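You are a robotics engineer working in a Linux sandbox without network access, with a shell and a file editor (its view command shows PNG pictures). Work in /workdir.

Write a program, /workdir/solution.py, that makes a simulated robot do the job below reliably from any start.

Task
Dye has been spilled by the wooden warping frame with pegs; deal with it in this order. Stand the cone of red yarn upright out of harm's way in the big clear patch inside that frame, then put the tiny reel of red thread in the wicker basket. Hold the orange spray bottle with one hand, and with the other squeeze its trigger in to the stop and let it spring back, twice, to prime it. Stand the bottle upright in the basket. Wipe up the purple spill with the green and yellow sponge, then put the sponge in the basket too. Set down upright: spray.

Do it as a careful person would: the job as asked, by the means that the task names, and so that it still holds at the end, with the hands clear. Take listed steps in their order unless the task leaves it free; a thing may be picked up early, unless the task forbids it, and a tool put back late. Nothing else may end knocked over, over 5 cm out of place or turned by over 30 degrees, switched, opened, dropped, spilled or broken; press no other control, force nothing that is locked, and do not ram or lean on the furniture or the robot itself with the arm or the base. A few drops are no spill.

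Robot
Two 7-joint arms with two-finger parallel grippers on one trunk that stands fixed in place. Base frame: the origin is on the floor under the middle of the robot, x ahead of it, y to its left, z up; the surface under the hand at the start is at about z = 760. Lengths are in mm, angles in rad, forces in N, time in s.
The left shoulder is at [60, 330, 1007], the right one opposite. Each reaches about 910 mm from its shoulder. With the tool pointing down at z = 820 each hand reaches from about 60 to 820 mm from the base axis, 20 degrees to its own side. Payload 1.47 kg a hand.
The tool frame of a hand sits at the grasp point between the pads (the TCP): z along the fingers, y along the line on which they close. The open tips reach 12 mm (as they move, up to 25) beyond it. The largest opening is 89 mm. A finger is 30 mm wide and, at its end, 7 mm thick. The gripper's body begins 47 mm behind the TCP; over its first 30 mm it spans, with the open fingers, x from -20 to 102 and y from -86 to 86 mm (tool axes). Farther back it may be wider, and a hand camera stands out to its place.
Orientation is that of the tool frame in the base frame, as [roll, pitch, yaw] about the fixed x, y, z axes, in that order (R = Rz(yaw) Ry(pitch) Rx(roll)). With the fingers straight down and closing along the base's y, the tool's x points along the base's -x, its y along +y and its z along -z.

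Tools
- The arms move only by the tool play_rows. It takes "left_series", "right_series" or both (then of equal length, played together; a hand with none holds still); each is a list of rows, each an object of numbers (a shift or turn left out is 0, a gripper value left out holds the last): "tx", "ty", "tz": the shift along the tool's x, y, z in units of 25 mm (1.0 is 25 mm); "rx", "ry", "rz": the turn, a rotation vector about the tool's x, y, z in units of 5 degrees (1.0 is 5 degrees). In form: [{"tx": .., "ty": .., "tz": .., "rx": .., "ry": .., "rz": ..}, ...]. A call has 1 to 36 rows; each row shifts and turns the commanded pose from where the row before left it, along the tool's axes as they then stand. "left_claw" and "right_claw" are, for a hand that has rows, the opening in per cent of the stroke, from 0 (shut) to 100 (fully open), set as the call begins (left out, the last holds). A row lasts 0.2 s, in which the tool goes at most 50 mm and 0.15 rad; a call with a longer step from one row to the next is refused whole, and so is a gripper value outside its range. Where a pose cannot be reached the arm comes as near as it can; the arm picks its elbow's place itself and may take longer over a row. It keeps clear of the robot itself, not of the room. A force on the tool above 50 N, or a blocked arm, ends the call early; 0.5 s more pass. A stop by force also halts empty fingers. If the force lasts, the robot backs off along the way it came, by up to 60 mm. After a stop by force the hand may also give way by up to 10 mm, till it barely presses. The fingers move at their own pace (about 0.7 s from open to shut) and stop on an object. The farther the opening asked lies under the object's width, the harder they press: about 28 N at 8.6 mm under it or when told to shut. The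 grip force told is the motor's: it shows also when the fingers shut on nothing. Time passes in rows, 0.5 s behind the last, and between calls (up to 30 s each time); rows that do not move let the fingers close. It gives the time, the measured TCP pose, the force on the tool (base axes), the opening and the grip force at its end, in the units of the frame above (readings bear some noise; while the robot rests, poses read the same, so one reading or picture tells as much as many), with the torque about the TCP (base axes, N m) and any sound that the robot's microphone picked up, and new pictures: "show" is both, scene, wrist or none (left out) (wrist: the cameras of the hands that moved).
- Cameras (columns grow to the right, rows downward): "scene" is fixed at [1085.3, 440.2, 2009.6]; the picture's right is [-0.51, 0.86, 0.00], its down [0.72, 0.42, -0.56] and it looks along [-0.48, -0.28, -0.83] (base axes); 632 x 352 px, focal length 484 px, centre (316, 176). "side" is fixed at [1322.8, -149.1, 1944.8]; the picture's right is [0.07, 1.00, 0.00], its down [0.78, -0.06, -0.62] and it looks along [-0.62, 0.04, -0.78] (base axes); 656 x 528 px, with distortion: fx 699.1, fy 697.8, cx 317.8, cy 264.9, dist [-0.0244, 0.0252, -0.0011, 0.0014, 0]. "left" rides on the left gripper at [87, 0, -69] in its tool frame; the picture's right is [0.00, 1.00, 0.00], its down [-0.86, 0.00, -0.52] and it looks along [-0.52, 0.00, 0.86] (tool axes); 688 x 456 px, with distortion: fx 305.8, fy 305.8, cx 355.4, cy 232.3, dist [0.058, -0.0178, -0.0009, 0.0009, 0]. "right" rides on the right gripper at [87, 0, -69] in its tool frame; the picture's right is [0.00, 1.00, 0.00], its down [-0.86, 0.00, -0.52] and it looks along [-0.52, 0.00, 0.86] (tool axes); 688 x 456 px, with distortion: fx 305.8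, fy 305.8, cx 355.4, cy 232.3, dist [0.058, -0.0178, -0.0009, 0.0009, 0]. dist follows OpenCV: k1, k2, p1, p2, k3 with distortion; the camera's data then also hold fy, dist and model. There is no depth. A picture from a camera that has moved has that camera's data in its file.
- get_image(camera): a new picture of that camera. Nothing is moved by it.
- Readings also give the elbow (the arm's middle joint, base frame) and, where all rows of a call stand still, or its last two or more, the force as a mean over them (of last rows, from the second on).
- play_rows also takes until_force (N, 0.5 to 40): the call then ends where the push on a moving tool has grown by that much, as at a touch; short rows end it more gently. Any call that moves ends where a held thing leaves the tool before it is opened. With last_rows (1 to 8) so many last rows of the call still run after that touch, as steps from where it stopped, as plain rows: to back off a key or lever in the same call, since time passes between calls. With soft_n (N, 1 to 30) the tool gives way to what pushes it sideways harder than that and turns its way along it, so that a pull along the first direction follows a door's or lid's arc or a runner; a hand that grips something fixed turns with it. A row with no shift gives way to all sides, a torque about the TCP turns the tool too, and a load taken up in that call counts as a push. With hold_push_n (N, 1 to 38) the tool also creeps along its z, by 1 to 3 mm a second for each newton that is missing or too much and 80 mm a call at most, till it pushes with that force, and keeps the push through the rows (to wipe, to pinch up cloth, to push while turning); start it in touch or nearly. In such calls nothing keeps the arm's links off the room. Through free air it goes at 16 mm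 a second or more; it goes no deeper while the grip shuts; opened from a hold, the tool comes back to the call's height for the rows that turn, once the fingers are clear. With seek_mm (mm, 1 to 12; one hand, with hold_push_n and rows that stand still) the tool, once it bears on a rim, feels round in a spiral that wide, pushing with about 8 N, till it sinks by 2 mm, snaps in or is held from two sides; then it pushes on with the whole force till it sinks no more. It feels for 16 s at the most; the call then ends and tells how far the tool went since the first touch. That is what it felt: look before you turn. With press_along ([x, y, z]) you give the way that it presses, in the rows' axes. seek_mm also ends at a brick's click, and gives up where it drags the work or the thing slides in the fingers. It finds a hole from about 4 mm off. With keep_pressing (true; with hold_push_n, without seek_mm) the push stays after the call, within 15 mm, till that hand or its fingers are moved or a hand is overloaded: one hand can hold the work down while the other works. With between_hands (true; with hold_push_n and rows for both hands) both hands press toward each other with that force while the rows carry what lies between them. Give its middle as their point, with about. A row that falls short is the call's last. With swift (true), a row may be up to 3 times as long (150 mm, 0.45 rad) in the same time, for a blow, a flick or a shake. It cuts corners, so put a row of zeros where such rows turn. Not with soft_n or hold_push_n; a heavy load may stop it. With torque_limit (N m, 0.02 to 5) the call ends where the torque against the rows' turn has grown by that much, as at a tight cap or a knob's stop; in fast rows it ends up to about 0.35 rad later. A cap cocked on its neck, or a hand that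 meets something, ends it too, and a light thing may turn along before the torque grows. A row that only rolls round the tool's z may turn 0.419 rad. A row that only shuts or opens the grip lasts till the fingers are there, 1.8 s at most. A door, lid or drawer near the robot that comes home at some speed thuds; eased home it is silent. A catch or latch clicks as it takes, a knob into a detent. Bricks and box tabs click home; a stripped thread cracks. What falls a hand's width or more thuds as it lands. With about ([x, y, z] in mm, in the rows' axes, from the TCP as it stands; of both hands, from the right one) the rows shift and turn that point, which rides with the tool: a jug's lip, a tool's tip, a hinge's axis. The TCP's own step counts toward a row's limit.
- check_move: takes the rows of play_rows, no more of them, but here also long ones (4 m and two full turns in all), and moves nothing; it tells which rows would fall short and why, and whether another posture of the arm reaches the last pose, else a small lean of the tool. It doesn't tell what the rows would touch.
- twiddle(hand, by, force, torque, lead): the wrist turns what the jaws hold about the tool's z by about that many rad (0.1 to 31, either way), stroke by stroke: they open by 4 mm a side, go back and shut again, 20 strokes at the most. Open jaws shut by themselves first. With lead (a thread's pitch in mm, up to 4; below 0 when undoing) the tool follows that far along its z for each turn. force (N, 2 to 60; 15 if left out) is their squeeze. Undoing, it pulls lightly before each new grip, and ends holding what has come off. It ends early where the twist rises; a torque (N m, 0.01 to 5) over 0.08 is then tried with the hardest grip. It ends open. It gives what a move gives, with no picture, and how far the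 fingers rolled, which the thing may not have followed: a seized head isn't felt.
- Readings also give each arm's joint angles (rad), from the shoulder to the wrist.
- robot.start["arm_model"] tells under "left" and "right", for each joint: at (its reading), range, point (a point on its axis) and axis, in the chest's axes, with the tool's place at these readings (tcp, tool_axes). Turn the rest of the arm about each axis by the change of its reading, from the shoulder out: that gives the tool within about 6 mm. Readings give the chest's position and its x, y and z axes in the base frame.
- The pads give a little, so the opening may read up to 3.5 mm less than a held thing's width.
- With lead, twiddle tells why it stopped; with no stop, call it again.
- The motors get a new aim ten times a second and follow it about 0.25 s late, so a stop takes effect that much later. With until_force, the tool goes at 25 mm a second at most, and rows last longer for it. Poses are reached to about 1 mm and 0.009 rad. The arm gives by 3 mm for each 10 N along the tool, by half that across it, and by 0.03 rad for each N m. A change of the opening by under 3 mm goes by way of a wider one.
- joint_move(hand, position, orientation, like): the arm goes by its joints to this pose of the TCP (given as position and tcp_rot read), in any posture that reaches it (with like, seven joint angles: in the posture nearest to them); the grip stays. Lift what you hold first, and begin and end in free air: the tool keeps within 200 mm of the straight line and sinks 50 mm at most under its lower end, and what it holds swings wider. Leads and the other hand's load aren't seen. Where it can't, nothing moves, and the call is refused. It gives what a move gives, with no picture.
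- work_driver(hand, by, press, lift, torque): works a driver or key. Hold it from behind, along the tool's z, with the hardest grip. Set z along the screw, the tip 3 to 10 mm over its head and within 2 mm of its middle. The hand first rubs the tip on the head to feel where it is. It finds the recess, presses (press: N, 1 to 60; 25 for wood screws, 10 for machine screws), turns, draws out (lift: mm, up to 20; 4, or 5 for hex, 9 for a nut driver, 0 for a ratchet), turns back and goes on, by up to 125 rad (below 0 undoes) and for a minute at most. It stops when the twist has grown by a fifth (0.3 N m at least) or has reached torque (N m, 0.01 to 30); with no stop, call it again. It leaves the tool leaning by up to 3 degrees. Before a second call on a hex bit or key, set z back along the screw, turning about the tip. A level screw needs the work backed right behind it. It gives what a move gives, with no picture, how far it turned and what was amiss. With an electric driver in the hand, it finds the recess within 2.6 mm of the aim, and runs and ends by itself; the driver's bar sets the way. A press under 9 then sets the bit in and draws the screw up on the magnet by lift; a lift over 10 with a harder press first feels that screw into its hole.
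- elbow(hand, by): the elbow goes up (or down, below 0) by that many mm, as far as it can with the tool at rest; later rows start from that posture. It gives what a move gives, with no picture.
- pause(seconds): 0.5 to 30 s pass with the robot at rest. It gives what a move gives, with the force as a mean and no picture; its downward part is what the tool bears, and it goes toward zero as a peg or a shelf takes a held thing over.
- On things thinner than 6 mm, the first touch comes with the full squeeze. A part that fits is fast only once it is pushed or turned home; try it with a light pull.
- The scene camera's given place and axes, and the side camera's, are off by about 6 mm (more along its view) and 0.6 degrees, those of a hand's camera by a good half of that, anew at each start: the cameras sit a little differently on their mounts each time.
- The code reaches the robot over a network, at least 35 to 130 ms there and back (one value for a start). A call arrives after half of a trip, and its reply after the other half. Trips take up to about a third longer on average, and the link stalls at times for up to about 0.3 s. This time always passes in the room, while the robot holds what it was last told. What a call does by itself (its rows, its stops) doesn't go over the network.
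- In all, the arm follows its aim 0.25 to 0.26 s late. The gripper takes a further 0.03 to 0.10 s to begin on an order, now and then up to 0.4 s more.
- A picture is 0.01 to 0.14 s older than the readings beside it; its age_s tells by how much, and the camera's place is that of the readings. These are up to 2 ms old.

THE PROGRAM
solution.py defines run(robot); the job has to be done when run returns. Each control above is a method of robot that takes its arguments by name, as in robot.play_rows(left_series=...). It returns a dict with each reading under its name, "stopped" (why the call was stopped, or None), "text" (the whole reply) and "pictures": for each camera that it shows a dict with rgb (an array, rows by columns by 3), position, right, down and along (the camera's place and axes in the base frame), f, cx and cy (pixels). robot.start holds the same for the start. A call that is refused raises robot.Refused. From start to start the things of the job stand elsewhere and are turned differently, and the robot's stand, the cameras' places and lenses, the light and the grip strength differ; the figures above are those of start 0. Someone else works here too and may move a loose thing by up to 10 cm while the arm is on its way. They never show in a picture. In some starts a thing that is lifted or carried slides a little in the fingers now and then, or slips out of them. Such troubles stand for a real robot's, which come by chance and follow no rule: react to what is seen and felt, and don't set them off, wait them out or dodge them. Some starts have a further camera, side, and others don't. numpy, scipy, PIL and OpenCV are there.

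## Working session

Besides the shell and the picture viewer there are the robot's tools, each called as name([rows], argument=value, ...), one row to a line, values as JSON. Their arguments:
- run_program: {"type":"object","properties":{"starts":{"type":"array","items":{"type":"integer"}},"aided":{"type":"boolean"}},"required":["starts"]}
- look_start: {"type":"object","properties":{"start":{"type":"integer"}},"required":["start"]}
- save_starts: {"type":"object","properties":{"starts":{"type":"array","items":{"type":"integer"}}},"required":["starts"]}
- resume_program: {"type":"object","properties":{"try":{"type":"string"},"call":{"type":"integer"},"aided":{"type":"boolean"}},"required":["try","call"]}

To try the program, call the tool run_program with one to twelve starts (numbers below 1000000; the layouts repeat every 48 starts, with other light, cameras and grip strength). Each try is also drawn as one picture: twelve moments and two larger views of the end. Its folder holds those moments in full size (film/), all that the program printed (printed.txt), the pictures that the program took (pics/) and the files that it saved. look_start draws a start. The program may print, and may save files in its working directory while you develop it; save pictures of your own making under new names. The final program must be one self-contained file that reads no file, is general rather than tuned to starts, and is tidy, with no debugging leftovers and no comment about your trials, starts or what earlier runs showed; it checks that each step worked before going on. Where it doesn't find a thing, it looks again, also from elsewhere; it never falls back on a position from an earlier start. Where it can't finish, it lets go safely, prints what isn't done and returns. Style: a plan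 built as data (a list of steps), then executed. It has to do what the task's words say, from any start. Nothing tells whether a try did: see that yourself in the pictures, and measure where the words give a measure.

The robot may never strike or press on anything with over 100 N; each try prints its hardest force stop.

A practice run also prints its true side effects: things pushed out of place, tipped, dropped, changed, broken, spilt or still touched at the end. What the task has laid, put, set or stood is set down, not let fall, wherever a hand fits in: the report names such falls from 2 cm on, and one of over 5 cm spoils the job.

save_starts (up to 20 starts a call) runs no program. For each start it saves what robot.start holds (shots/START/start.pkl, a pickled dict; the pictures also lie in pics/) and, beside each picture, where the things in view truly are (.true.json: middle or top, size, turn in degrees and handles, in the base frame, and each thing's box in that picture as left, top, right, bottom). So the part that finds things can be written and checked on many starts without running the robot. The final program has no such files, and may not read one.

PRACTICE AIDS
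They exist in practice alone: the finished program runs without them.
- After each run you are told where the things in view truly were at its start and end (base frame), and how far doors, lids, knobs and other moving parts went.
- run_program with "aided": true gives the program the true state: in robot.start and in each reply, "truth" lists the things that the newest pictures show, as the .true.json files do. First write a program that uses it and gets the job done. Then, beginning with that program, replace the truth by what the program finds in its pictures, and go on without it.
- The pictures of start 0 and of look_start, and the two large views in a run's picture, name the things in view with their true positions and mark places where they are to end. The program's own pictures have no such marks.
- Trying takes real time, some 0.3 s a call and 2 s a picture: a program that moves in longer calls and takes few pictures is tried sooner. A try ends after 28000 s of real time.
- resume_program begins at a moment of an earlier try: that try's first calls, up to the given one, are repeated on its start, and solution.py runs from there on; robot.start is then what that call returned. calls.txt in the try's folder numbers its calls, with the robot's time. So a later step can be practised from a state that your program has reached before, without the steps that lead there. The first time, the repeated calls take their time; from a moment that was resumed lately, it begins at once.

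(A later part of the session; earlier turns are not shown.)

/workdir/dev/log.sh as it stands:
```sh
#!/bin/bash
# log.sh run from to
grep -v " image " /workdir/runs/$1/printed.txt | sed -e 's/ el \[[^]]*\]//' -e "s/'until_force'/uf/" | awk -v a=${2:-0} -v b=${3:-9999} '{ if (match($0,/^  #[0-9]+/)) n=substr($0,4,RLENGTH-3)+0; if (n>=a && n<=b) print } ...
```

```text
truly, at the end (base frame, mm): small yarn cone middle [690.0, 72.0, 847.0], turned 54.0 degrees; space inside the warping board top [700.0, 70.0, 760.0], turned -90.0 degrees; thread spool middle [295.0, 195.0, 789.0], turned 81.0 degrees; wicker basket middle [317.0, 255.0, 805.0], turned 29.0 degrees; stain remover spray middle [268.0, 253.0, 880.0], turned 75.0 degrees; stain remover spray trigger middle [260.0, 223.0, 948.0], turned to -0.0 degrees (shut 0.0, open 20.0); basket top [317.0, 255.0, 768.0], turned 29.0 degrees; sponge middle [344.0, 249.0, 784.0]; yarn scale tare button middle [544.0, 705.0, 781.0], slid to -0.0 (shut 0.0, open 2.0)
truly, parts that move: stain remover spray trigger turns from 0 (shut) to 20 (open) degrees: -0 at the start, -0 to 20 on the way, -0 at the end; yarn scale tare button slides from 0 (shut) to 2 (open) mm: -0 at the start, -0 to -0 on the way, -0 at the end
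------------------------------------------------------------------------------------------------------------------------------------------------------------------------------------------------------------------------------------------------------------------------------------------------------------------------------------------------------------------------------------------------------------------------------------------------------------------------------------------------------------------------------------------------------------------------------------------------------------------------------------------------------------------------------------------------------------------------------------------------------------------------------------------------------------------------------------------------------------------------------------------------------------------------------------------------------------------------------------------------------------------------------------------------------------------------------------------------------------------------------------------------------------------------------------------------------------------------------------------------------------------------------------------------------------------------------------------------------------------------------------------------------------------------------------------------------------------------------------------------------------------------------------------------------------------------------------------------------------------------------------------------------------------------------------------------------------------------------------------------------------------------------------------------------------------------------------------------------------------------------------------------------------------------------------------------------------------------------------------------------------------------------------------------------------------------------------------------------------------------------------------------------------------------------------------------------------------------------------------------------------------------------------------------------------------------------------------------------------------------------------------------------------------------------------------------------------------------------------------------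-----------------------------------------------------------------------------
#155 The job is done.

start 32: the program ran to its end; ended at 338 s after 187 calls; force stops 0; side effects: none; picture: runs/021_start32/film.png
truly, at the start (base frame, mm): small yarn cone middle [526.0, 26.0, 847.0], turned 103.0 degrees; space inside the warping board top [800.0, 70.0, 760.0], turned -90.0 degrees; thread spool middle [390.0, -122.0, 781.0], turned 112.0 degrees; wicker basket middle [410.0, 216.0, 805.0], turned 167.0 degrees; stain remover spray middle [401.0, -407.0, 872.0], turned 159.0 degrees; stain remover spray trigger middle [429.0, -418.0, 940.0], turned to -0.0 degrees (shut 0.0, open 20.0); basket top [410.0, 216.0, 768.0], turned 167.0 degrees; sponge middle [399.0, 15.0, 776.0]; taut yarn hank middle [676.0, -50.0, 813.0], turned -90.0 degrees
truly, at the end (base frame, mm): small yarn cone middle [794.0, 55.0, 847.0], turned 118.0 degrees; space inside the warping board top [800.0, 70.0, 760.0], turned -90.0 degrees; thread spool middle [454.0, 245.0, 789.0], turned 68.0 degrees; wicker basket middle [410.0, 216.0, 805.0], turned 167.0 degrees; stain remover spray middle [390.0, 265.0, 880.0], turned -148.0 degrees; stain remover spray trigger middle [416.0, 281.0, 948.0], turned to -0.0 degrees (shut 0.0, open 20.0); basket top [410.0, 216.0, 768.0], turned 167.0 degrees; sponge middle [423.0, 199.0, 784.0]
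truly, parts that move: stain remover spray trigger turns from 0 (shut) to 20 (open) degrees: -0 at the start, -0 to 20 on the way, -0 at the end
----------------------------------------------------------------------------------------------------------------------------------------------------------------------------------------------------------------------------------------------------------------------------------------------------------------------------------------------------------------------------------------------------------------------------------------------------------------------------------------------------------------------------------------------------------------------------------------------------------------------------------------------------------------------------------------------------------------------------------------------------------------------------------------------------------------------------------------------------------------------------------------------------------------------------------------------------------------------------------------------------------------------------------------------------------------------------------------------------------------------------------------------------------------------------------------------------------------------------------------------------------------------------------------------------------------------------------------------------------------------------------------------------------------------------------------------------------------------------------------------------------------------------------------------------------------------------------------------------------------------------------------------------------------------------------------------------------------------------------------------------------------------------------------------------------------------------------------------------------------------------------------------------------------------------------------------------------------------------------------------------------------------------------------------------------------------------------------------------------------------------------------------------------------------------------------------------------------------------------------------------------------------------------------------------------------------------------------------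-------------------------------------------------------------------------------------------------------------------------------------------------------------------------------------------------------------------------------
#187 The job is done.

start 33: the program ran to its end; ended at 333 s after 174 calls; force stops 0; side effects: none; picture: runs/021_start33/film.png
truly, at the start (base frame, mm): small yarn cone middle [427.0, 54.0, 847.0], turned -97.0 degrees; space inside the warping board top [700.0, 70.0, 760.0], turned -90.0 degrees; thread spool middle [292.0, -59.0, 781.0], turned 115.0 degrees; wicker basket middle [360.0, 230.0, 805.0], turned -90.0 degrees; stain remover spray middle [361.0, -327.0, 872.0], turned 121.0 degrees; stain remover spray trigger middle [377.0, -354.0, 940.0], turned to -0.0 degrees (shut 0.0, open 20.0); basket top [360.0, 230.0, 768.0], turned -90.0 degrees; sponge middle [326.0, 73.0, 776.0]; taut yarn hank middle [576.0, -50.0, 813.0], turned -90.0 degrees; yarn cone middle [786.0, -171.0, 847.0], turned -90.0 degrees
truly, at the end (base frame, mm): small yarn cone middle [696.0, 53.0, 847.0], turned -103.0 degrees; space inside the warping board top [700.0, 70.0, 760.0], turned -90.0 degrees; thread spool middle [402.0, 271.0, 789.0], turned 26.0 degrees; wicker basket middle [359.0, 230.0, 805.0], turned -90.0 degrees; stain remover spray middle [315.0, 261.0, 880.0], turned 46.0 degrees; stain remover spray trigger middle [294.0, 239.0, 948.0], turned to -0.0 degrees (shut 0.0, open 20.0); basket top [359.0, 230.0, 768.0], turned -90.0 degrees; sponge middle [374.0, 216.0, 784.0]; yarn scale tare button middle [544.0, 705.0, 781.0], slid to -0.0 (shut 0.0, open 2.0)
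truly, parts that move: stain remover spray trigger turns from 0 (shut) to 20 (open) degrees: -0 at the start, -0 to 20 on the way, -0 at the end; yarn scale tare button slides from 0 (shut) to 2 (open) mm: -0 at the start, -0 to -0 on the way, -0 at the end
-----------------------------------------------------------------------------------------------------------------------------------------------------------------------------------------------------------------------------------------------------------------------------------------------------------------------------------------------------------------------------------------------------------------------------------------------------------------------------------------------------------------------------------------------------------------------------------------------------------------------------------------------------------------------------------------------------------------------------------------------------------------------------------------------------------------------------------------------------------------------------------------------------------------------------------------------------------------------------------------------------------------------------------------------------------------------------------------------------------------------------------------------------------------------------------------------------------------------------------------------------------------------------------------------------------------------------------------------------------------------------------------------------------------------------------------------------------------------------------------------------------------------------------------------------------------------------------------------------------------------------------------------------------------------------------------------------------------------------------------------------------------------------------------------------------------------------------------------------------------------------------------------------------------------------------------------------------------------------------------------------------------------------------------------------------------------------------------------------------------------------------------------------------------------------------------------------------------------------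------------------------------------------------------------------------------------------------------------------------------------------------------------------------------------------------------------------------------------------------------------------------------------------------------------------------------------------------
#174 The job is done.

start 34: the program ran to its end; ended at 358 s after 192 calls; force stops 0; side effects: none; picture: runs/021_start34/film.png
truly, at the start (base frame, mm): small yarn cone middle [507.0, 20.0, 847.0], turned -112.0 degrees; space inside the warping board top [800.0, 70.0, 760.0], turned -90.0 degrees; thread spool middle [468.0, -331.0, 781.0], turned 63.0 degrees; wicker basket middle [381.0, 218.0, 805.0], turned 88.0 degrees; stain remover spray middle [556.0, -374.0, 872.0], turned -39.0 degrees; stain remover spray trigger middle [533.0, -354.0, 940.0], turned to -0.0 degrees (shut 0.0, open 20.0); basket top [381.0, 218.0, 768.0], turned 88.0 degrees; sponge middle [384.0, -39.0, 776.0]
truly, at the end (base frame, mm): small yarn cone middle [796.0, 62.0, 847.0], turned -97.0 degrees; space inside the warping board top [800.0, 70.0, 760.0], turned -90.0 degrees; thread spool middle [425.0, 256.0, 789.0], turned 164.0 degrees; wicker basket middle [381.0, 218.0, 805.0], turned 88.0 degrees; stain remover spray middle [339.0, 251.0, 880.0], turned 42.0 degrees; stain remover spray trigger middle [316.0, 231.0, 948.0], turned to -0.0 degrees (shut 0.0, open 20.0); basket top [381.0, 218.0, 768.0], turned 88.0 degrees; sponge middle [397.0, 207.0, 808.0]
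truly, parts that move: stain remover spray trigger turns from 0 (shut) to 20 (open) degrees: -0 at the start, -0 to 20 on the way, -0 at the end
----------------------------------------------------------------------------------------------------------------------------------------------------------------------------------------------------------------------------------------------------------------------------------------------------------------------------------------------------------------------------------------------------------------------------------------------------------------------------------------------------------------------------------------------------------------------------------------------------------------------------------------------------------------------------------------------------------------------------------------------------------------------------------------------------------------------------------------------------------------------------------------------------------------------------------------------------------------------------------------------------------------------------------------------------------------------------------------------------------------------------------------------------------------------------------------------------------------------------------------------------------------------------------------------------------------------------------------------------------------------------------------------------------------------------------------------------------------------------------------------------------------------------------------------------------------------------------------------------------------------------------------------------------------------------------------------------------------------------------------------------------------------------------------------------------------------------------------------------------------------------------------------------------------------------------------------------------------------------------------------------------------------------------------------------------------------------------------------------------------------------------------------------------------------------------------------------------------------------------------------------------------------------------------------------------------------------------------------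-------------------------------------------------------------------------------------------------------------------------------------------------------------------------------------------------------------------------------
#192 The job is done.
```

```bash
cd /workdir/dev; ./log.sh 021_start25 14 34 200; echo ...; grep -v " image " ../runs/021_start25/printed.txt | awk '/#6[0-9] /,/#79 /' | cut -c1-420 | head -24
```

```text
  #15 t=37 l 10r {uf: 6.0} at [510, -41, 909] tilt 40 w 89.0 g 0 F [0.4, -0.5, -0.2] [move <feel]  
     look ('left',) 0.1s: cone[514, -45, 847] e[1, -4, 0]; sponge[396, -100, 776] e[-1, -2, 0] a4  
  #17 t=38 l 1r {uf: 6.0} at [512, -42, 909] tilt 40 w 89.0 g 0 F [-0.1, -0.1, -0.4] [move <feel]  
  #18 t=39 l 2r {'left_claw': 0.0} at [512, -42, 909] tilt 40 w 64.4 g 21 F [-0.4, 0.3, 0.8] [fingers <take]  
  #19 t=40 l 3r  at [513, -43, 927] tilt 40 w 63.6 g 2 F [-0.3, 0.3, -0.1] [move <take_for]  
  #20 t=41 l 2r {'left_claw': 0.0} at [513, -43, 927] tilt 41 w 61.9 g 20 F [0.5, -0.9, 2.8] [fingers <check_grip]  
stand the cone of red yarn in the frame's clear patch: the cone of red yarn slid in the fingers
     refit d[1, -1, -16] a0
     look ('scene', 'left', 'right') 0.7s: cone*[516, -46, 849] e[4, -3, 2]; bottle[514, -587, 872] e[8, -4, 0] a1; basket[468, 139, 804] e[0, 1, 0] a-0; sponge[397, -101, 776] e[0, -3, 0] a1; reel[38
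  #25 t=45 l 27r  at [513, -44, 1056] tilt 41 w 0.1 g 15 F [-0.8, -0.1, 3.0] [move <travel] STOP stopped in row 8 (left hand): the held thing left the tool; the commanded pose is now the measured one 
  #26 t=46 l 2r {'left_claw': 0.0} at [512, -44, 1050] tilt 40 w 0.1 g 15 F [-1.0, 0.4, -0.2] [fingers <check_grip]  
stand the cone of red yarn in the frame's clear patch: the cone of red yarn slipped out of the fingers
  #27 t=50 l 21r  at [350, 510, 1097] tilt 0 w 0.1 g 16 F [0.6, 0.4, -0.3] [move <travel]  
     look ('scene', 'left', 'right') 0.4s: cone[521, -46, 847] e[4, -2, 0]; bottle[514, -587, 872] e[8, -4, 0] a1; basket[468, 139, 804] e[0, 1, 0] a-0; sponge[397, -101, 776] e[0, -3, 0] a1; reel[391
  #32 t=53 l 2r {'left_claw': 100.0} at [350, 509, 1097] tilt 0 w 89.0 g 0 F [0.3, -0.4, 0.4] [fingers <take]  
  #33 t=58 l 21r  at [521, -42, 1030] tilt 40 w 89.0 g 0 F [-0.2, 0.2, 1.0] [move <travel]  
     look ('left',) 0.1s: cone[519, -47, 847] e[2, -3, 0]; sponge[397, -101, 776] e[0, -3, 0] a1; reel[386, -332, 782] e[0, -2, 0]  
...
  #60 t=105 r 36r {'until_force': 6.0} at [385, -339, 851] tilt 20 w 59.9 g 0 F [0.0, 0.3, -0.1] el [22, -581, 1162] [move <feel <take]  
     look ('right',) 0.1s: reel[383, -330, 782] e[-3, 0, 0]  
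  #62 t=108 r 10r {'until_force': 6.0} at [385, -339, 806] tilt 20 w 59.9 g 0 F [-0.2, -0.4, 1.0] el [38, -583, 1163] [move <feel <take]  
     look ('right',) 0.1s: reel[384, -331, 782] e[-2, -1, 0]  
  #64 t=109 r 2r {'right_claw': 0.0} at [385, -339, 807] tilt 20 w 27.2 g 21 F [0.2, -0.2, 0.8] el [38, -583, 1163] [fingers <take <take_for]  
  #65 t=110 r 3r  at [386, -339, 822] tilt 20 w 27.2 g 21 F [0.5, 0.2, -0.5] el [33, -579, 1166] [move <take_for <fetch]  
  #67 t=117 r 29r  at [493, 179, 891] tilt 20 w 27.2 g 21 F [0.3, 1.0, 0.6] el [343, -302, 1096] [move <travel <set_down]  
     look ('right',) 0.1s: basket[468, 142, 804] e[0, 4, 0] a0; reel*[498, 187, 866] e[0, 1, 0]  
  #69 check_move right hand would fall short: row 5 (row 5: joint 1 at its end (1 is at the shoulder); short by 66.0 mm and 0.0 rad; another posture of the arm reaches the last pose)
  #71 t=119 r 4r  at [490, 177, 892] tilt 20 w 27.2 g 20 F [-0.1, -0.5, -1.8] el [344, -301, 1097] [move <travel <set_down]  
  #72 t=122 r 13r {'until_force': 4.0} at [490, 176, 828] tilt 20 w 27.2 g 21 F [-0.6, 0.1, 0.0] el [348, -302, 1072] [move <lower <set_down]  
  #73 t=125 r 18r {'until_force': 3.0} at [491, 176, 815] tilt 20 w 27.2 g 20 F [0.4, -0.4, 1.0] el [347, -304, 1069] [move <lower <set_down] STOP stopped in row 10 (right hand): the force on the tool changed by as much as was asked; the commanded pose now  
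  #74 t=126 r 2r {'right_claw': 56.2} at [491, 176, 815] tilt 20 w 50.3 g 0 F [0.2, -0.2, -0.2] el [347, -304, 1069] [fingers <let_go <leave]  
  #75 t=129 r 15r  at [492, 175, 955] tilt 20 w 50.3 g 0 F [0.7, 0.9, -0.1] el [331, -297, 1136] [move <back_off <leave]  
put the reel of red thread in the basket: the right arm fell short
  #76 t=130 r 2r {'right_claw': 61.8} at [492, 175, 955] tilt 20 w 55.2 g 0 F [-0.5, -0.4, 0.4] el [331, -297, 1136] [fingers <recover <carry_out]  
  #77 t=131 r 6r  at [492, 174, 968] tilt 20 w 55.2 g 0 F [-0.4, 0.2, -0.5] el [325, -299, 1139] [move <back_off <recover]  
put the reel of red thread in the basket: the right arm fell short
  #78 t=132 r 2r {'right_claw': 62.0} at [492, 174, 968] tilt 20 w 55.2 g 0 F [0.1, -0.4, -0.1] el [325, -299, 1139] [fingers <recover <carry_out]  
  #79 t=133 r 5r  at [492, 174, 972] tilt 20 w 55.2 g 0 F [0.2, 1.1, 0.2] el [322, -298, 1143] [move <back_off <recover]  
#20 the cone of red yarn slid in the fingers | #26 the cone of red yarn slipped out of the fingers | #69 cm | #75 the right arm fell short | #77 the right arm fell short | #79 the right arm fell short | #81 the right arm fell short | #83 the right arm fell short | #85 the right arm fell short | #88 the right arm fell short | #90 put the reel of red thread in the basket; prime the spray bottle; stand the spray bottle 
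```

```bash
cd /workdir/dev; grep -v " image " ../runs/021_start26/printed.txt | awk '/#176 /,/#192 /' | cut -c1-220; echo; grep -v " image " ../runs/021_start28/printed.txt | awk '/#69 /,/#82 /' | cut -c1-220
```

```text
  #69 t=124 r 1r {'until_force': 6.0} at [466, -244, 975] tilt 10 w 70.3 g 0 F [-0.5, -0.3, -0.3] el [58, -424, 1289] [move <feel <take]  
  #70 t=126 r 2r {'right_claw': 0.0} at [465, -244, 975] tilt 10 w 24.2 g 24 F [-1.9, -0.3, 0.6] el [59, -419, 1291] [fingers <take <take_for]  
  #71 t=127 r 3r  at [464, -244, 993] tilt 10 w 24.2 g 23 F [0.4, 0.0, -4.6] el [57, -428, 1286] [move <take_for <fetch]  
  #73 t=130 r 13r  at [500, 6, 996] tilt 10 w 26.3 g 24 F [-0.1, -0.3, 6.4] el [118, -254, 1288] [move <travel <set_down]  
     refit d[-36, -20, 9] a13
     look ('right',) 0.2s: bottle*[475, -10, 903] sl13 e[-10, 19, 29] Tsl14; basket[435, 239, 804] e[-2, 0, 0] a0; sponge[364, 6, 776] e[2, 1, 0] a-2; reel[487, 235, 790] e[0, -7, 0] HOLD CHANGED 
  #76 t=133 r 8r  at [519, 12, 1006] tilt 25 w 24.1 g 24 F [0.6, 0.3, 23.9] el [107, -286, 1298] [move <travel <set_down]  
prime the spray bottle: the right arm fell short
     look ('scene', 'left', 'right') 0.4s: cone[796, 54, 847] e[-1, -3, 0]; bottle*[514, 11, 908] e[-17, -11, 28] Tsl16; basket[435, 239, 804] e[-2, 0, 0] a0; sponge[364, 6, 776] e[2, 1, 0] a-2; reel[487, 235, 790] e[0, 
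  #81 t=136 r 4r  at [516, 13, 984] tilt 23 w 24.1 g 25 F [-1.3, 0.3, 22.9] el [110, -278, 1295] [move <travel <set_down]  
     refit d[23, 13, 1] a16
     look ('right',) 0.2s: bottle*[531, 23, 888] sl16 e[2, 1, 8] Tsl17; basket[435, 239, 804] e[-2, 0, 0] a0; reel[488, 235, 790] e[1, -7, 0] HOLD CHANGED 
  #84 t=138 r 6r  at [514, 11, 979] tilt 6 w 24.1 g 24 F [-2.0, -1.4, 22.4] el [133, -226, 1274] [move <travel <set_down]  
  #85 t=140 r 15r {'until_force': 3.0} at [516, 12, 976] tilt 6 w 24.1 g 24 F [0.2, 0.1, -3.9] el [132, -224, 1275] [move <lower <set_down] STOP stopped in row 4 (right hand): the force on the tool changed by as much as 
  #86 t=141 r 2r {'right_claw': 78.7} at [515, 12, 976] tilt 6 w 70.0 g 0 F [0.6, 0.1, -0.1] el [132, -224, 1275] [fingers <let_go <leave]  
  #87 t=142 r 4r  at [515, 12, 1030] tilt 6 w 70.0 g 0 F [0.0, 0.6, 0.3] el [130, -234, 1278] [move <back_off <leave]  
     look ('right',) 0.6s: bottle[546, 33, 872] e[-4, -2, 0] a-1; basket[435, 239, 804] e[-2, 0, 0] a0; sponge[364, 6, 776] e[2, 1, 0] a-2; reel[488, 235, 790] e[1, -7, 0]  
  #89 t=148 r 19r  at [349, -512, 1101] tilt 0 w 70.0 g 0 F [0.5, 0.3, 0.0] el [-61, -443, 1257] [move <travel <park]  
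  #90 elbow {'hand': 'right', 'by': 34.90000000000009} -> [-42, -356, 1287] 
  #92 t=150 l 2r {'left_claw': 78.7} at [348, 511, 1099] tilt 0 w 69.7 g 0 F [-0.8, -0.4, -0.8] el [-36, 338, 1286] [fingers <take <take_for]  
  #93 t=154 l 17r  at [531, 27, 1043] tilt 20 w 69.7 g 0 F [0.1, 1.4, -0.2] el [147, 278, 1287] [move <travel <take]  
     look ('left',) 0.1s: bottle[546, 33, 872] e[-4, -2, 0] a-1; basket[435, 239, 804] e[-2, 0, 0] a0; sponge[364, 6, 776] e[2, 1, 0] a-2; reel[488, 235, 790] e[1, -7, 0]  
  #95 t=155 l 1r  at [537, 28, 1043] tilt 20 w 69.7 g 0 F [-0.2, 0.9, -0.2] el [149, 276, 1285] [move <take <take_for]  
  #96 t=157 l 5r {'until_force': 6.0} at [537, 28, 1019] tilt 20 w 69.7 g 0 F [0.2, 0.7, 0.5] el [153, 277, 1286] [move <feel <take]  
     look ('left',) 0.1s: bottle[550, 30, 872] e[0, -5, 0] a0; basket[435, 239, 804] e[-2, 0, 0] a0; sponge[364, 6, 776] e[2, 1, 0] a-2; reel[488, 235, 790] e[1, -7, 0]  
  #98 t=160 l 10r {'until_force': 6.0} at [540, 22, 974] tilt 20 w 69.7 g 0 F [-0.6, 0.4, 0.2] el [166, 273, 1279] [move <feel <take]  
     look ('left',) 0.3s: bottle[550, 30, 872] e[0, -5, 0] a-0; basket[435, 239, 804] e[-2, 0, 0] a0; sponge[362, -1, 776] e[0, -6, 0] a1; reel[488, 235, 790] e[1, -7, 0]  
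  #100 t=161 l 2r {'left_claw': 0.0} at [540, 23, 974] tilt 20 w 23.9 g 24 F [-0.6, 0.3, 0.9] el [166, 273, 1279] [fingers <take <take_for]  
  #101 t=162 l 3r  at [540, 23, 991] tilt 20 w 23.9 g 24 F [0.2, 0.3, -5.7] el [163, 272, 1282] [move <take_for <fetch]  
  #102 t=165 l 11r  at [399, -100, 990] tilt 20 w 23.9 g 24 F [-1.1, -0.6, -5.4] el [118, 268, 1293] [move <travel <prime]  
  #103 t=167 r 2r {'right_claw': 100.0} at [349, -512, 1101] tilt 0 w 88.7 g 0 F [-0.4, -0.6, 0.6] el [-44, -357, 1284] [fingers <prime <carry_out]  
  #104 t=170 r 17r  at [415, -189, 932] tilt 90 w 88.7 g 0 F [0.1, -0.1, 0.5] el [194, -314, 1275] [move <prime <carry_out]  
     refit d[2, 0, 0] a1
  #106 t=172 r 3r  at [416, -160, 931] tilt 90 w 88.7 g 0 F [0.4, -0.2, 0.8] el [188, -309, 1274] [move <prime <carry_out]  
  #107 t=175 r 12r {'until_force': 6.0} at [415, -99, 932] tilt 90 w 88.7 g 0 F [0.8, -0.6, -0.8] el [178, -299, 1282] [move <feel <prime]  
  #108 t=176 r 2r  at [412, -99, 932] tilt 90 w 88.7 g 0 F [-0.4, 0.0, -0.2] el [169, -300, 1281] [move <prime <carry_out]  
  #109 t=178 r 2r {'right_claw': 0.0} at [413, -102, 930] tilt 90 w 51.2 g 23 F [3.1, -3.7, 0.2] el [175, -299, 1282] [fingers <stroke <prime]  heard: click
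  #110 t=180 r 2r {'right_claw': 87.6} at [413, -103, 930] tilt 89 w 78.2 g 0 F [0.5, 0.5, 0.1] el [174, -300, 1280] [fingers <stroke <prime]  
  #112 t=183 r 2r {'right_claw': 0.0} at [414, -106, 929] tilt 89 w 50.2 g 23 F [0.6, -4.5, 0.6] el [174, -300, 1280] [fingers <stroke <prime]  heard: click
  #113 t=185 r 2r {'right_claw': 87.6} at [414, -106, 929] tilt 89 w 78.0 g 0 F [0.4, 0.1, 0.8] el [174, -300, 1280] [fingers <stroke <prime]  
  #115 t=188 r 2r {'right_claw': 100.0} at [414, -106, 929] tilt 89 w 88.8 g 0 F [-0.8, -0.4, 0.3] el [174, -300, 1280] [fingers <prime <carry_out]  
  #116 t=190 r 8r  at [415, -190, 933] tilt 90 w 88.8 g 0 F [1.0, -0.4, 0.8] el [194, -318, 1271] [move <prime <carry_out]  
     refit d[0, 0, 1] a0
  #118 t=192 r 6r  at [413, -189, 1135] tilt 90 w 88.8 g 0 F [0.2, -0.2, 0.0] el [25, -381, 1296] [move <prime <carry_out]  
  #119 t=195 r 15r  at [352, -509, 1098] tilt 0 w 88.8 g 0 F [0.5, 0.5, 0.0] el [-40, -354, 1285] [move <travel <park]  
   done cpu 7s dye 5052 patch [794, 54, 760]
== stand the spray bottle in the basket
  #121 t=200 l 18r  at [438, 190, 1085] tilt 18 w 23.9 g 24 F [-0.4, -0.6, -4.7] el [-29, 354, 1290] [move <travel <set_down]  
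     look ('left',) 0.1s: bottle*[448, 190, 983] e[-2, -1, -1] a0; basket[435, 239, 804] e[-2, 0, 0] a0; sponge[362, -1, 776] e[0, -6, 0] a1  
  #124 t=201 l 4r  at [437, 187, 1088] tilt 19 w 23.9 g 24 F [0.3, 0.0, -4.5] el [-27, 353, 1289] [move <travel <set_down]  
  #125 t=206 l 19r {'until_force': 4.0} at [439, 186, 998] tilt 18 w 23.9 g 24 F [0.0, 0.0, -4.9] el [-18, 348, 1296] [move <lower <set_down]  
  #126 t=208 l 18r {'until_force': 3.0} at [438, 187, 982] tilt 18 w 23.9 g 24 F [0.3, -0.6, -5.7] el [-17, 347, 1294] [move <lower <set_down] STOP stopped in row 10 (left hand): the force on the tool changed by as much 
  #127 t=209 l 2r {'left_claw': 78.7} at [437, 187, 982] tilt 19 w 69.5 g 0 F [0.9, 0.6, 0.4] el [-17, 347, 1294] [fingers <let_go <leave]  
  #128 t=211 l 4r  at [437, 187, 1030] tilt 19 w 69.5 g 0 F [0.5, -0.3, -0.3] el [-26, 350, 1291] [move <back_off <leave]  
     look ('left',) 0.1s: bottle[448, 184, 880] e[1, -5, 0] a-0; basket[431, 234, 804] e[-6, -5, 0] a-1; sponge[362, -1, 776] e[0, -6, 0] a1; reel[485, 238, 790] e[-2, -4, 0]  
   done cpu 1s dye 5052 patch [794, 54, 760]
== wipe up the spill
  #130 t=214 l 14r  at [350, 511, 1100] tilt 0 w 69.5 g 0 F [-0.3, -0.1, -0.1] el [-27, 318, 1292] [move <travel <park]  
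  #131 t=218 r 18r  at [503, -120, 1070] tilt 15 w 88.8 g 0 F [0.5, -0.6, -0.4] el [66, -335, 1303] [move <travel <look_at]  
     look ('right',) 0.1s: basket[431, 234, 804] e[-6, -5, 0] a-1; sponge[362, -1, 776] e[0, -6, 0] a1; reel[485, 238, 790] e[-2, -4, 0]  
     look ('left',) 0.1s: bottle[448, 184, 880] e[1, -5, 0] a-0; basket[431, 234, 804] e[-6, -5, 0] a-1; sponge[362, -1, 776] e[0, -6, 0] a1  
  #135 t=228 r 2r {'right_claw': 94.4} at [504, -120, 1071] tilt 15 w 84.1 g 0 F [0.4, -0.4, -0.2] el [69, -337, 1305] [fingers <take <take_for]  
  #136 t=230 r 8r  at [362, 0, 1030] tilt 0 w 84.1 g 0 F [0.5, 0.2, 0.2] el [73, -310, 1303] [move <travel <take]  
     look ('right',) 0.1s: basket[431, 234, 804] e[-6, -5, 0] a-1; sponge[360, 5, 776] e[-2, 0, 0] a-0  
  #138 t=231 r 1r  at [359, 4, 1030] tilt 0 w 84.1 g 0 F [-0.4, 0.1, 0.3] el [75, -312, 1305] [move <take <take_for]  
  #139 t=239 r 36r {'until_force': 6.0} at [361, 4, 853] tilt 0 w 84.1 g 0 F [0.0, 0.4, -0.3] el [116, -271, 1292] [move <feel <take]  
  #140 t=240 r 3r {'until_force': 6.0} at [360, 4, 839] tilt 0 w 84.1 g 0 F [0.1, 0.3, 0.4] el [119, -268, 1288] [move <feel <take]  
     look ('right',) 0.1s: sponge[361, 5, 776] e[-1, 0, 0] a-0  
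  #142 t=242 r 10r {'until_force': 6.0} at [361, 5, 793] tilt 0 w 84.1 g 0 F [1.3, 0.6, -0.1] el [141, -246, 1280] [move <feel <take]  
     look ('right',) 0.1s: sponge[362, 5, 776] e[0, 0, 0] a-1  
  #144 t=244 r 2r {'right_claw': 40.4} at [362, 5, 796] tilt 0 w 38.5 g 10 F [-0.4, 0.4, 4.8] el [138, -244, 1282] [fingers <take <take_for]  
  #145 t=245 r 3r  at [361, 4, 811] tilt 0 w 37.8 g 8 F [-0.7, -0.7, -0.9] el [129, -250, 1288] [move <take_for <fetch]  
  #146 t=248 r 10r  at [507, -47, 824] tilt 0 w 37.8 g 9 F [-0.6, -0.6, -0.2] el [193, -246, 1262] [move <travel <wipe]  
  #147 t=251 r 17r {'until_force': 3.0} at [508, -46, 802] tilt 0 w 38.1 g 9 F [-0.6, 0.5, 1.6] el [202, -240, 1253] [move <wipe <carry_out] STOP stopped in row 10 (right hand): the force on the tool changed by as much a
  #148 t=254 r 13r {'hold_push_n': 6.0} at [570, -152, 796] tilt 0 w 38.3 g 10 F [-2.2, 3.6, 5.2] el [228, -269, 1244] [move <wipe <carry_out]  
  #149 t=255 r 3r {'hold_push_n': 6.0} at [552, -167, 796] tilt 1 w 38.3 g 10 F [1.3, 2.3, 5.9] el [212, -276, 1256] [move <wipe <carry_out]  
  #150 t=258 r 13r {'hold_push_n': 6.0} at [486, -62, 795] tilt 0 w 38.3 g 10 F [2.4, -3.0, 5.8] el [192, -249, 1262] [move <wipe <carry_out]  
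  #151 t=262 r 13r {'hold_push_n': 6.0} at [548, -161, 795] tilt 1 w 38.3 g 10 F [-2.5, 3.4, 5.9] el [215, -275, 1256] [move <wipe <carry_out]  
  #152 t=263 r 3r {'hold_push_n': 6.0} at [569, -157, 794] tilt 0 w 38.9 g 11 F [-3.6, -1.2, 7.2] el [229, -271, 1247] [move <wipe <carry_out]  
  #153 t=266 r 13r {'hold_push_n': 6.0} at [511, -49, 795] tilt 1 w 38.3 g 11 F [2.5, -3.4, 6.8] el [204, -240, 1250] [move <wipe <carry_out]  
  #154 t=267 r 5r  at [508, -45, 831] tilt 0 w 37.3 g 9 F [0.7, -0.2, 0.0] el [194, -251, 1262] [move <wipe <carry_out]  
  #155 t=270 r 12r  at [492, -126, 960] tilt 15 w 37.3 g 8 F [1.0, 0.5, 0.1] el [71, -326, 1304] [move <travel <look_at]  
     refit d[2, 1, -18] a0
     look ('right',) 0.1s: sponge*[498, -124, 927] sl15 e[0, -1, -9] HOLD CHANGED 
     look ('left',) 0.2s: bottle[448, 184, 880] e[1, -5, 0] a-0; basket[431, 234, 804] e[-6, -5, 0] a-1; sponge*[498, -124, 927] sl15 e[0, -1, -9]  
   done cpu 9s dye 0 patch [794, 54, 760]
== put the sponge in the basket
  #159 t=275 r 14r  at [452, 10, 823] tilt 0 w 37.3 g 9 F [-0.1, 0.1, -0.4] el [182, -242, 1264] [move <travel <set_down]  
     look ('right',) 0.1s: sponge*[450, 9, 790] e[-2, -1, -8] a-1  
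  #162 t=278 r 4r  at [451, 9, 823] tilt 0 w 37.3 g 8 F [0.4, 0.7, 0.7] el [182, -242, 1264] [move <travel <set_down]  
  #163 t=281 r 18r {'until_force': 3.0} at [450, 9, 802] tilt 0 w 37.9 g 9 F [-0.8, -0.7, 0.8] el [189, -237, 1256] [move <lower <set_down] STOP stopped in row 15 (right hand): the force on the tool changed by as much as
  #164 t=282 r 2r {'right_claw': 94.4} at [450, 9, 801] tilt 0 w 84.0 g 0 F [-0.2, -0.2, 1.0] el [189, -237, 1256] [fingers <let_go <leave]  
  #165 t=284 r 7r  at [451, 8, 856] tilt 0 w 84.0 g 0 F [0.1, 0.1, 0.2] el [170, -254, 1276] [move <leave <lower]  
  #167 t=287 r 12r  at [450, 9, 1029] tilt 0 w 84.0 g 0 F [-0.1, 0.0, 0.5] el [132, -275, 1291] [move <back_off <leave]  
     look ('right',) 0.1s: bottle[448, 182, 880] e[1, -7, 0] a-1; basket[431, 234, 804] e[-6, -5, 0] a-1; sponge[449, 8, 776] e[-2, -1, 0] a0  
  #169 t=298 r 19r  at [347, -511, 1099] tilt 0 w 84.0 g 0 F [-1.2, -0.2, -0.9] el [-33, -327, 1291] [move <travel <park]  
  #171 t=299 l 2r {'left_claw': 94.4} at [350, 511, 1100] tilt 0 w 83.4 g 0 F [-0.2, 0.4, -0.3] el [-27, 318, 1292] [fingers <take <take_for]  
  #172 t=303 l 16r  at [449, 11, 1029] tilt 0 w 83.4 g 0 F [0.3, 0.0, -0.3] el [125, 290, 1292] [move <travel <take]  
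     look ('left',) 0.1s: bottle[449, 182, 880] e[2, -7, 0] a1; basket[431, 234, 804] e[-6, -5, 0] a-1; sponge[451, 4, 776] e[0, -4, 0] a-0  
  #174 t=304 l 1r  at [451, 4, 1030] tilt 0 w 83.4 g 0 F [0.3, 0.2, -0.5] el [130, 287, 1294] [move <take <take_for]  
  #175 t=312 l 36r {'until_force': 6.0} at [452, 2, 848] tilt 0 w 83.4 g 0 F [0.0, 0.2, -1.0] el [184, 270, 1273] [move <feel <take]  
  #176 t=313 l 1r {'until_force': 6.0} at [452, 2, 844] tilt 0 w 83.4 g 0 F [-0.7, 0.5, 0.4] el [188, 270, 1269] [move <feel <take]  
     look ('left',) 0.1s: sponge[452, 4, 776] e[1, -4, 0] a0  
  #178 t=315 l 9r {'until_force': 6.0} at [452, 6, 801] tilt 0 w 83.4 g 0 F [-0.4, -0.4, -0.3] el [206, 263, 1258] [move <feel <take]  
     look ('left',) 0.1s: sponge[452, 4, 776] e[1, -4, 0] a0  
  #180 t=317 l 2r {'left_claw': 40.4} at [453, 5, 805] tilt 0 w 38.4 g 8 F [0.0, 0.5, 4.4] el [203, 264, 1259] [fingers <take <take_for]  
  #181 t=318 l 3r  at [452, 6, 818] tilt 0 w 37.7 g 5 F [-0.2, 0.0, -0.2] el [198, 265, 1262] [move <take_for <fetch]  
  #183 t=325 l 24r  at [423, 266, 1018] tilt 1 w 37.7 g 6 F [-0.3, -0.5, 1.7] el [3, 320, 1301] [move <travel <set_down]  
     refit d[0, 0, -11] a0
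     look ('left',) 0.1s: basket[441, 236, 804] e[4, -3, 0] a-0; sponge*[423, 267, 982] e[0, -1, -1] a0 HOLD CHANGED 
  #186 t=328 l 6r  at [442, 262, 1065] tilt 8 w 37.7 g 5 F [0.1, 1.1, -0.2] el [18, 324, 1302] [move <travel <set_down]  
     look ('left',) 0.1s: basket[441, 236, 804] e[4, -3, 0] a-0; sponge*[441, 257, 1029] sl8 e[0, -2, -2]; reel[491, 238, 790] e[4, -4, 0]  
  #189 t=330 l 4r  at [445, 262, 1065] tilt 8 w 37.7 g 6 F [0.2, 0.7, 0.4] el [22, 322, 1302] [move <travel <set_down]  
  #190 t=338 l 36r {'until_force': 4.0} at [445, 262, 892] tilt 8 w 37.7 g 5 F [0.1, 1.7, 1.5] el [67, 324, 1304] [move <lower <set_down]  
  #191 t=340 l 7r {'until_force': 4.0} at [445, 262, 857] tilt 8 w 37.7 g 6 F [0.4, 1.5, 0.5] el [86, 324, 1305] [move <lower <set_down]  
  #192 t=344 l 26r {'until_force': 3.0} at [446, 263, 825] tilt 8 w 37.7 g 5 F [-0.2, 1.0, 0.2] el [110, 323, 1303] [move <lower <set_down] STOP stopped in row 19 (left hand): the force on the tool changed by as much as 
  #193 t=345 l 2r {'left_claw': 83.1} at [446, 263, 825] tilt 8 w 73.7 g 0 F [-0.1, -0.2, 0.4] el [110, 323, 1303] [fingers <let_go <leave]  
  #194 t=347 l 7r  at [445, 263, 881] tilt 8 w 73.7 g 0 F [0.2, 0.0, -0.1] el [69, 326, 1302] [move <leave <lower]  
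  #196 t=350 l 11r  at [446, 264, 1030] tilt 8 w 73.7 g 0 F [-1.2, -0.5, 0.0] el [28, 327, 1300] [move <back_off <leave]  
     look ('left',) 0.3s: bottle[453, 182, 880] e[5, -4, 0] a1; basket[441, 236, 804] e[4, -3, 0] a-0; sponge[446, 256, 784] e[2, -4, -3] a1; reel[490, 239, 790] e[3, -3, 0]  
   done cpu 12s dye 0 patch [794, 54, 760]
== see that all is still in place
  #198 t=353 l 10r  at [348, 510, 1100] tilt 0 w 73.7 g 0 F [0.5, -0.3, 1.1] el [-23, 318, 1295] [move <travel <park]  
     look ('scene', 'left', 'right') 0.4s: cone[796, 54, 847] e[-1, -3, 0]; bottle[453, 182, 880] e[5, -4, 0] a1; basket[441, 236, 804] e[4, -3, 0] a-0; sponge[446, 256, 784] e[2, -4, -3] a1; reel[490, 239, 790] e[3, -3,
  #202 t=358 l 17r  at [406, 243, 1021] tilt 15 w 73.7 g 0 F [0.3, 0.5, -0.3] el [-60, 381, 1276] [move <travel <look_at]  
     look ('left',) 0.2s: bottle[446, 183, 880] e[-2, -3, 0] a-1; basket[434, 236, 804] e[-3, -3, 0] a0; sponge[440, 258, 784] e[-4, -2, -3] a1; reel[484, 239, 790] e[-3, -3, 0]  
   done cpu 1s dye 0 patch [794, 54, 760]
  #204 t=362 l 17r  at [349, 511, 1099] tilt 1 w 73.7 g 0 F [-0.6, -0.1, 0.2] el [-26, 319, 1292] [move <travel <park]  
The job is done.
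----------------------------------------------------------------------------------------------------------------------------------------------------------------------------------------------------------------------------
#76 the right arm fell short | #204 The job is done.
```

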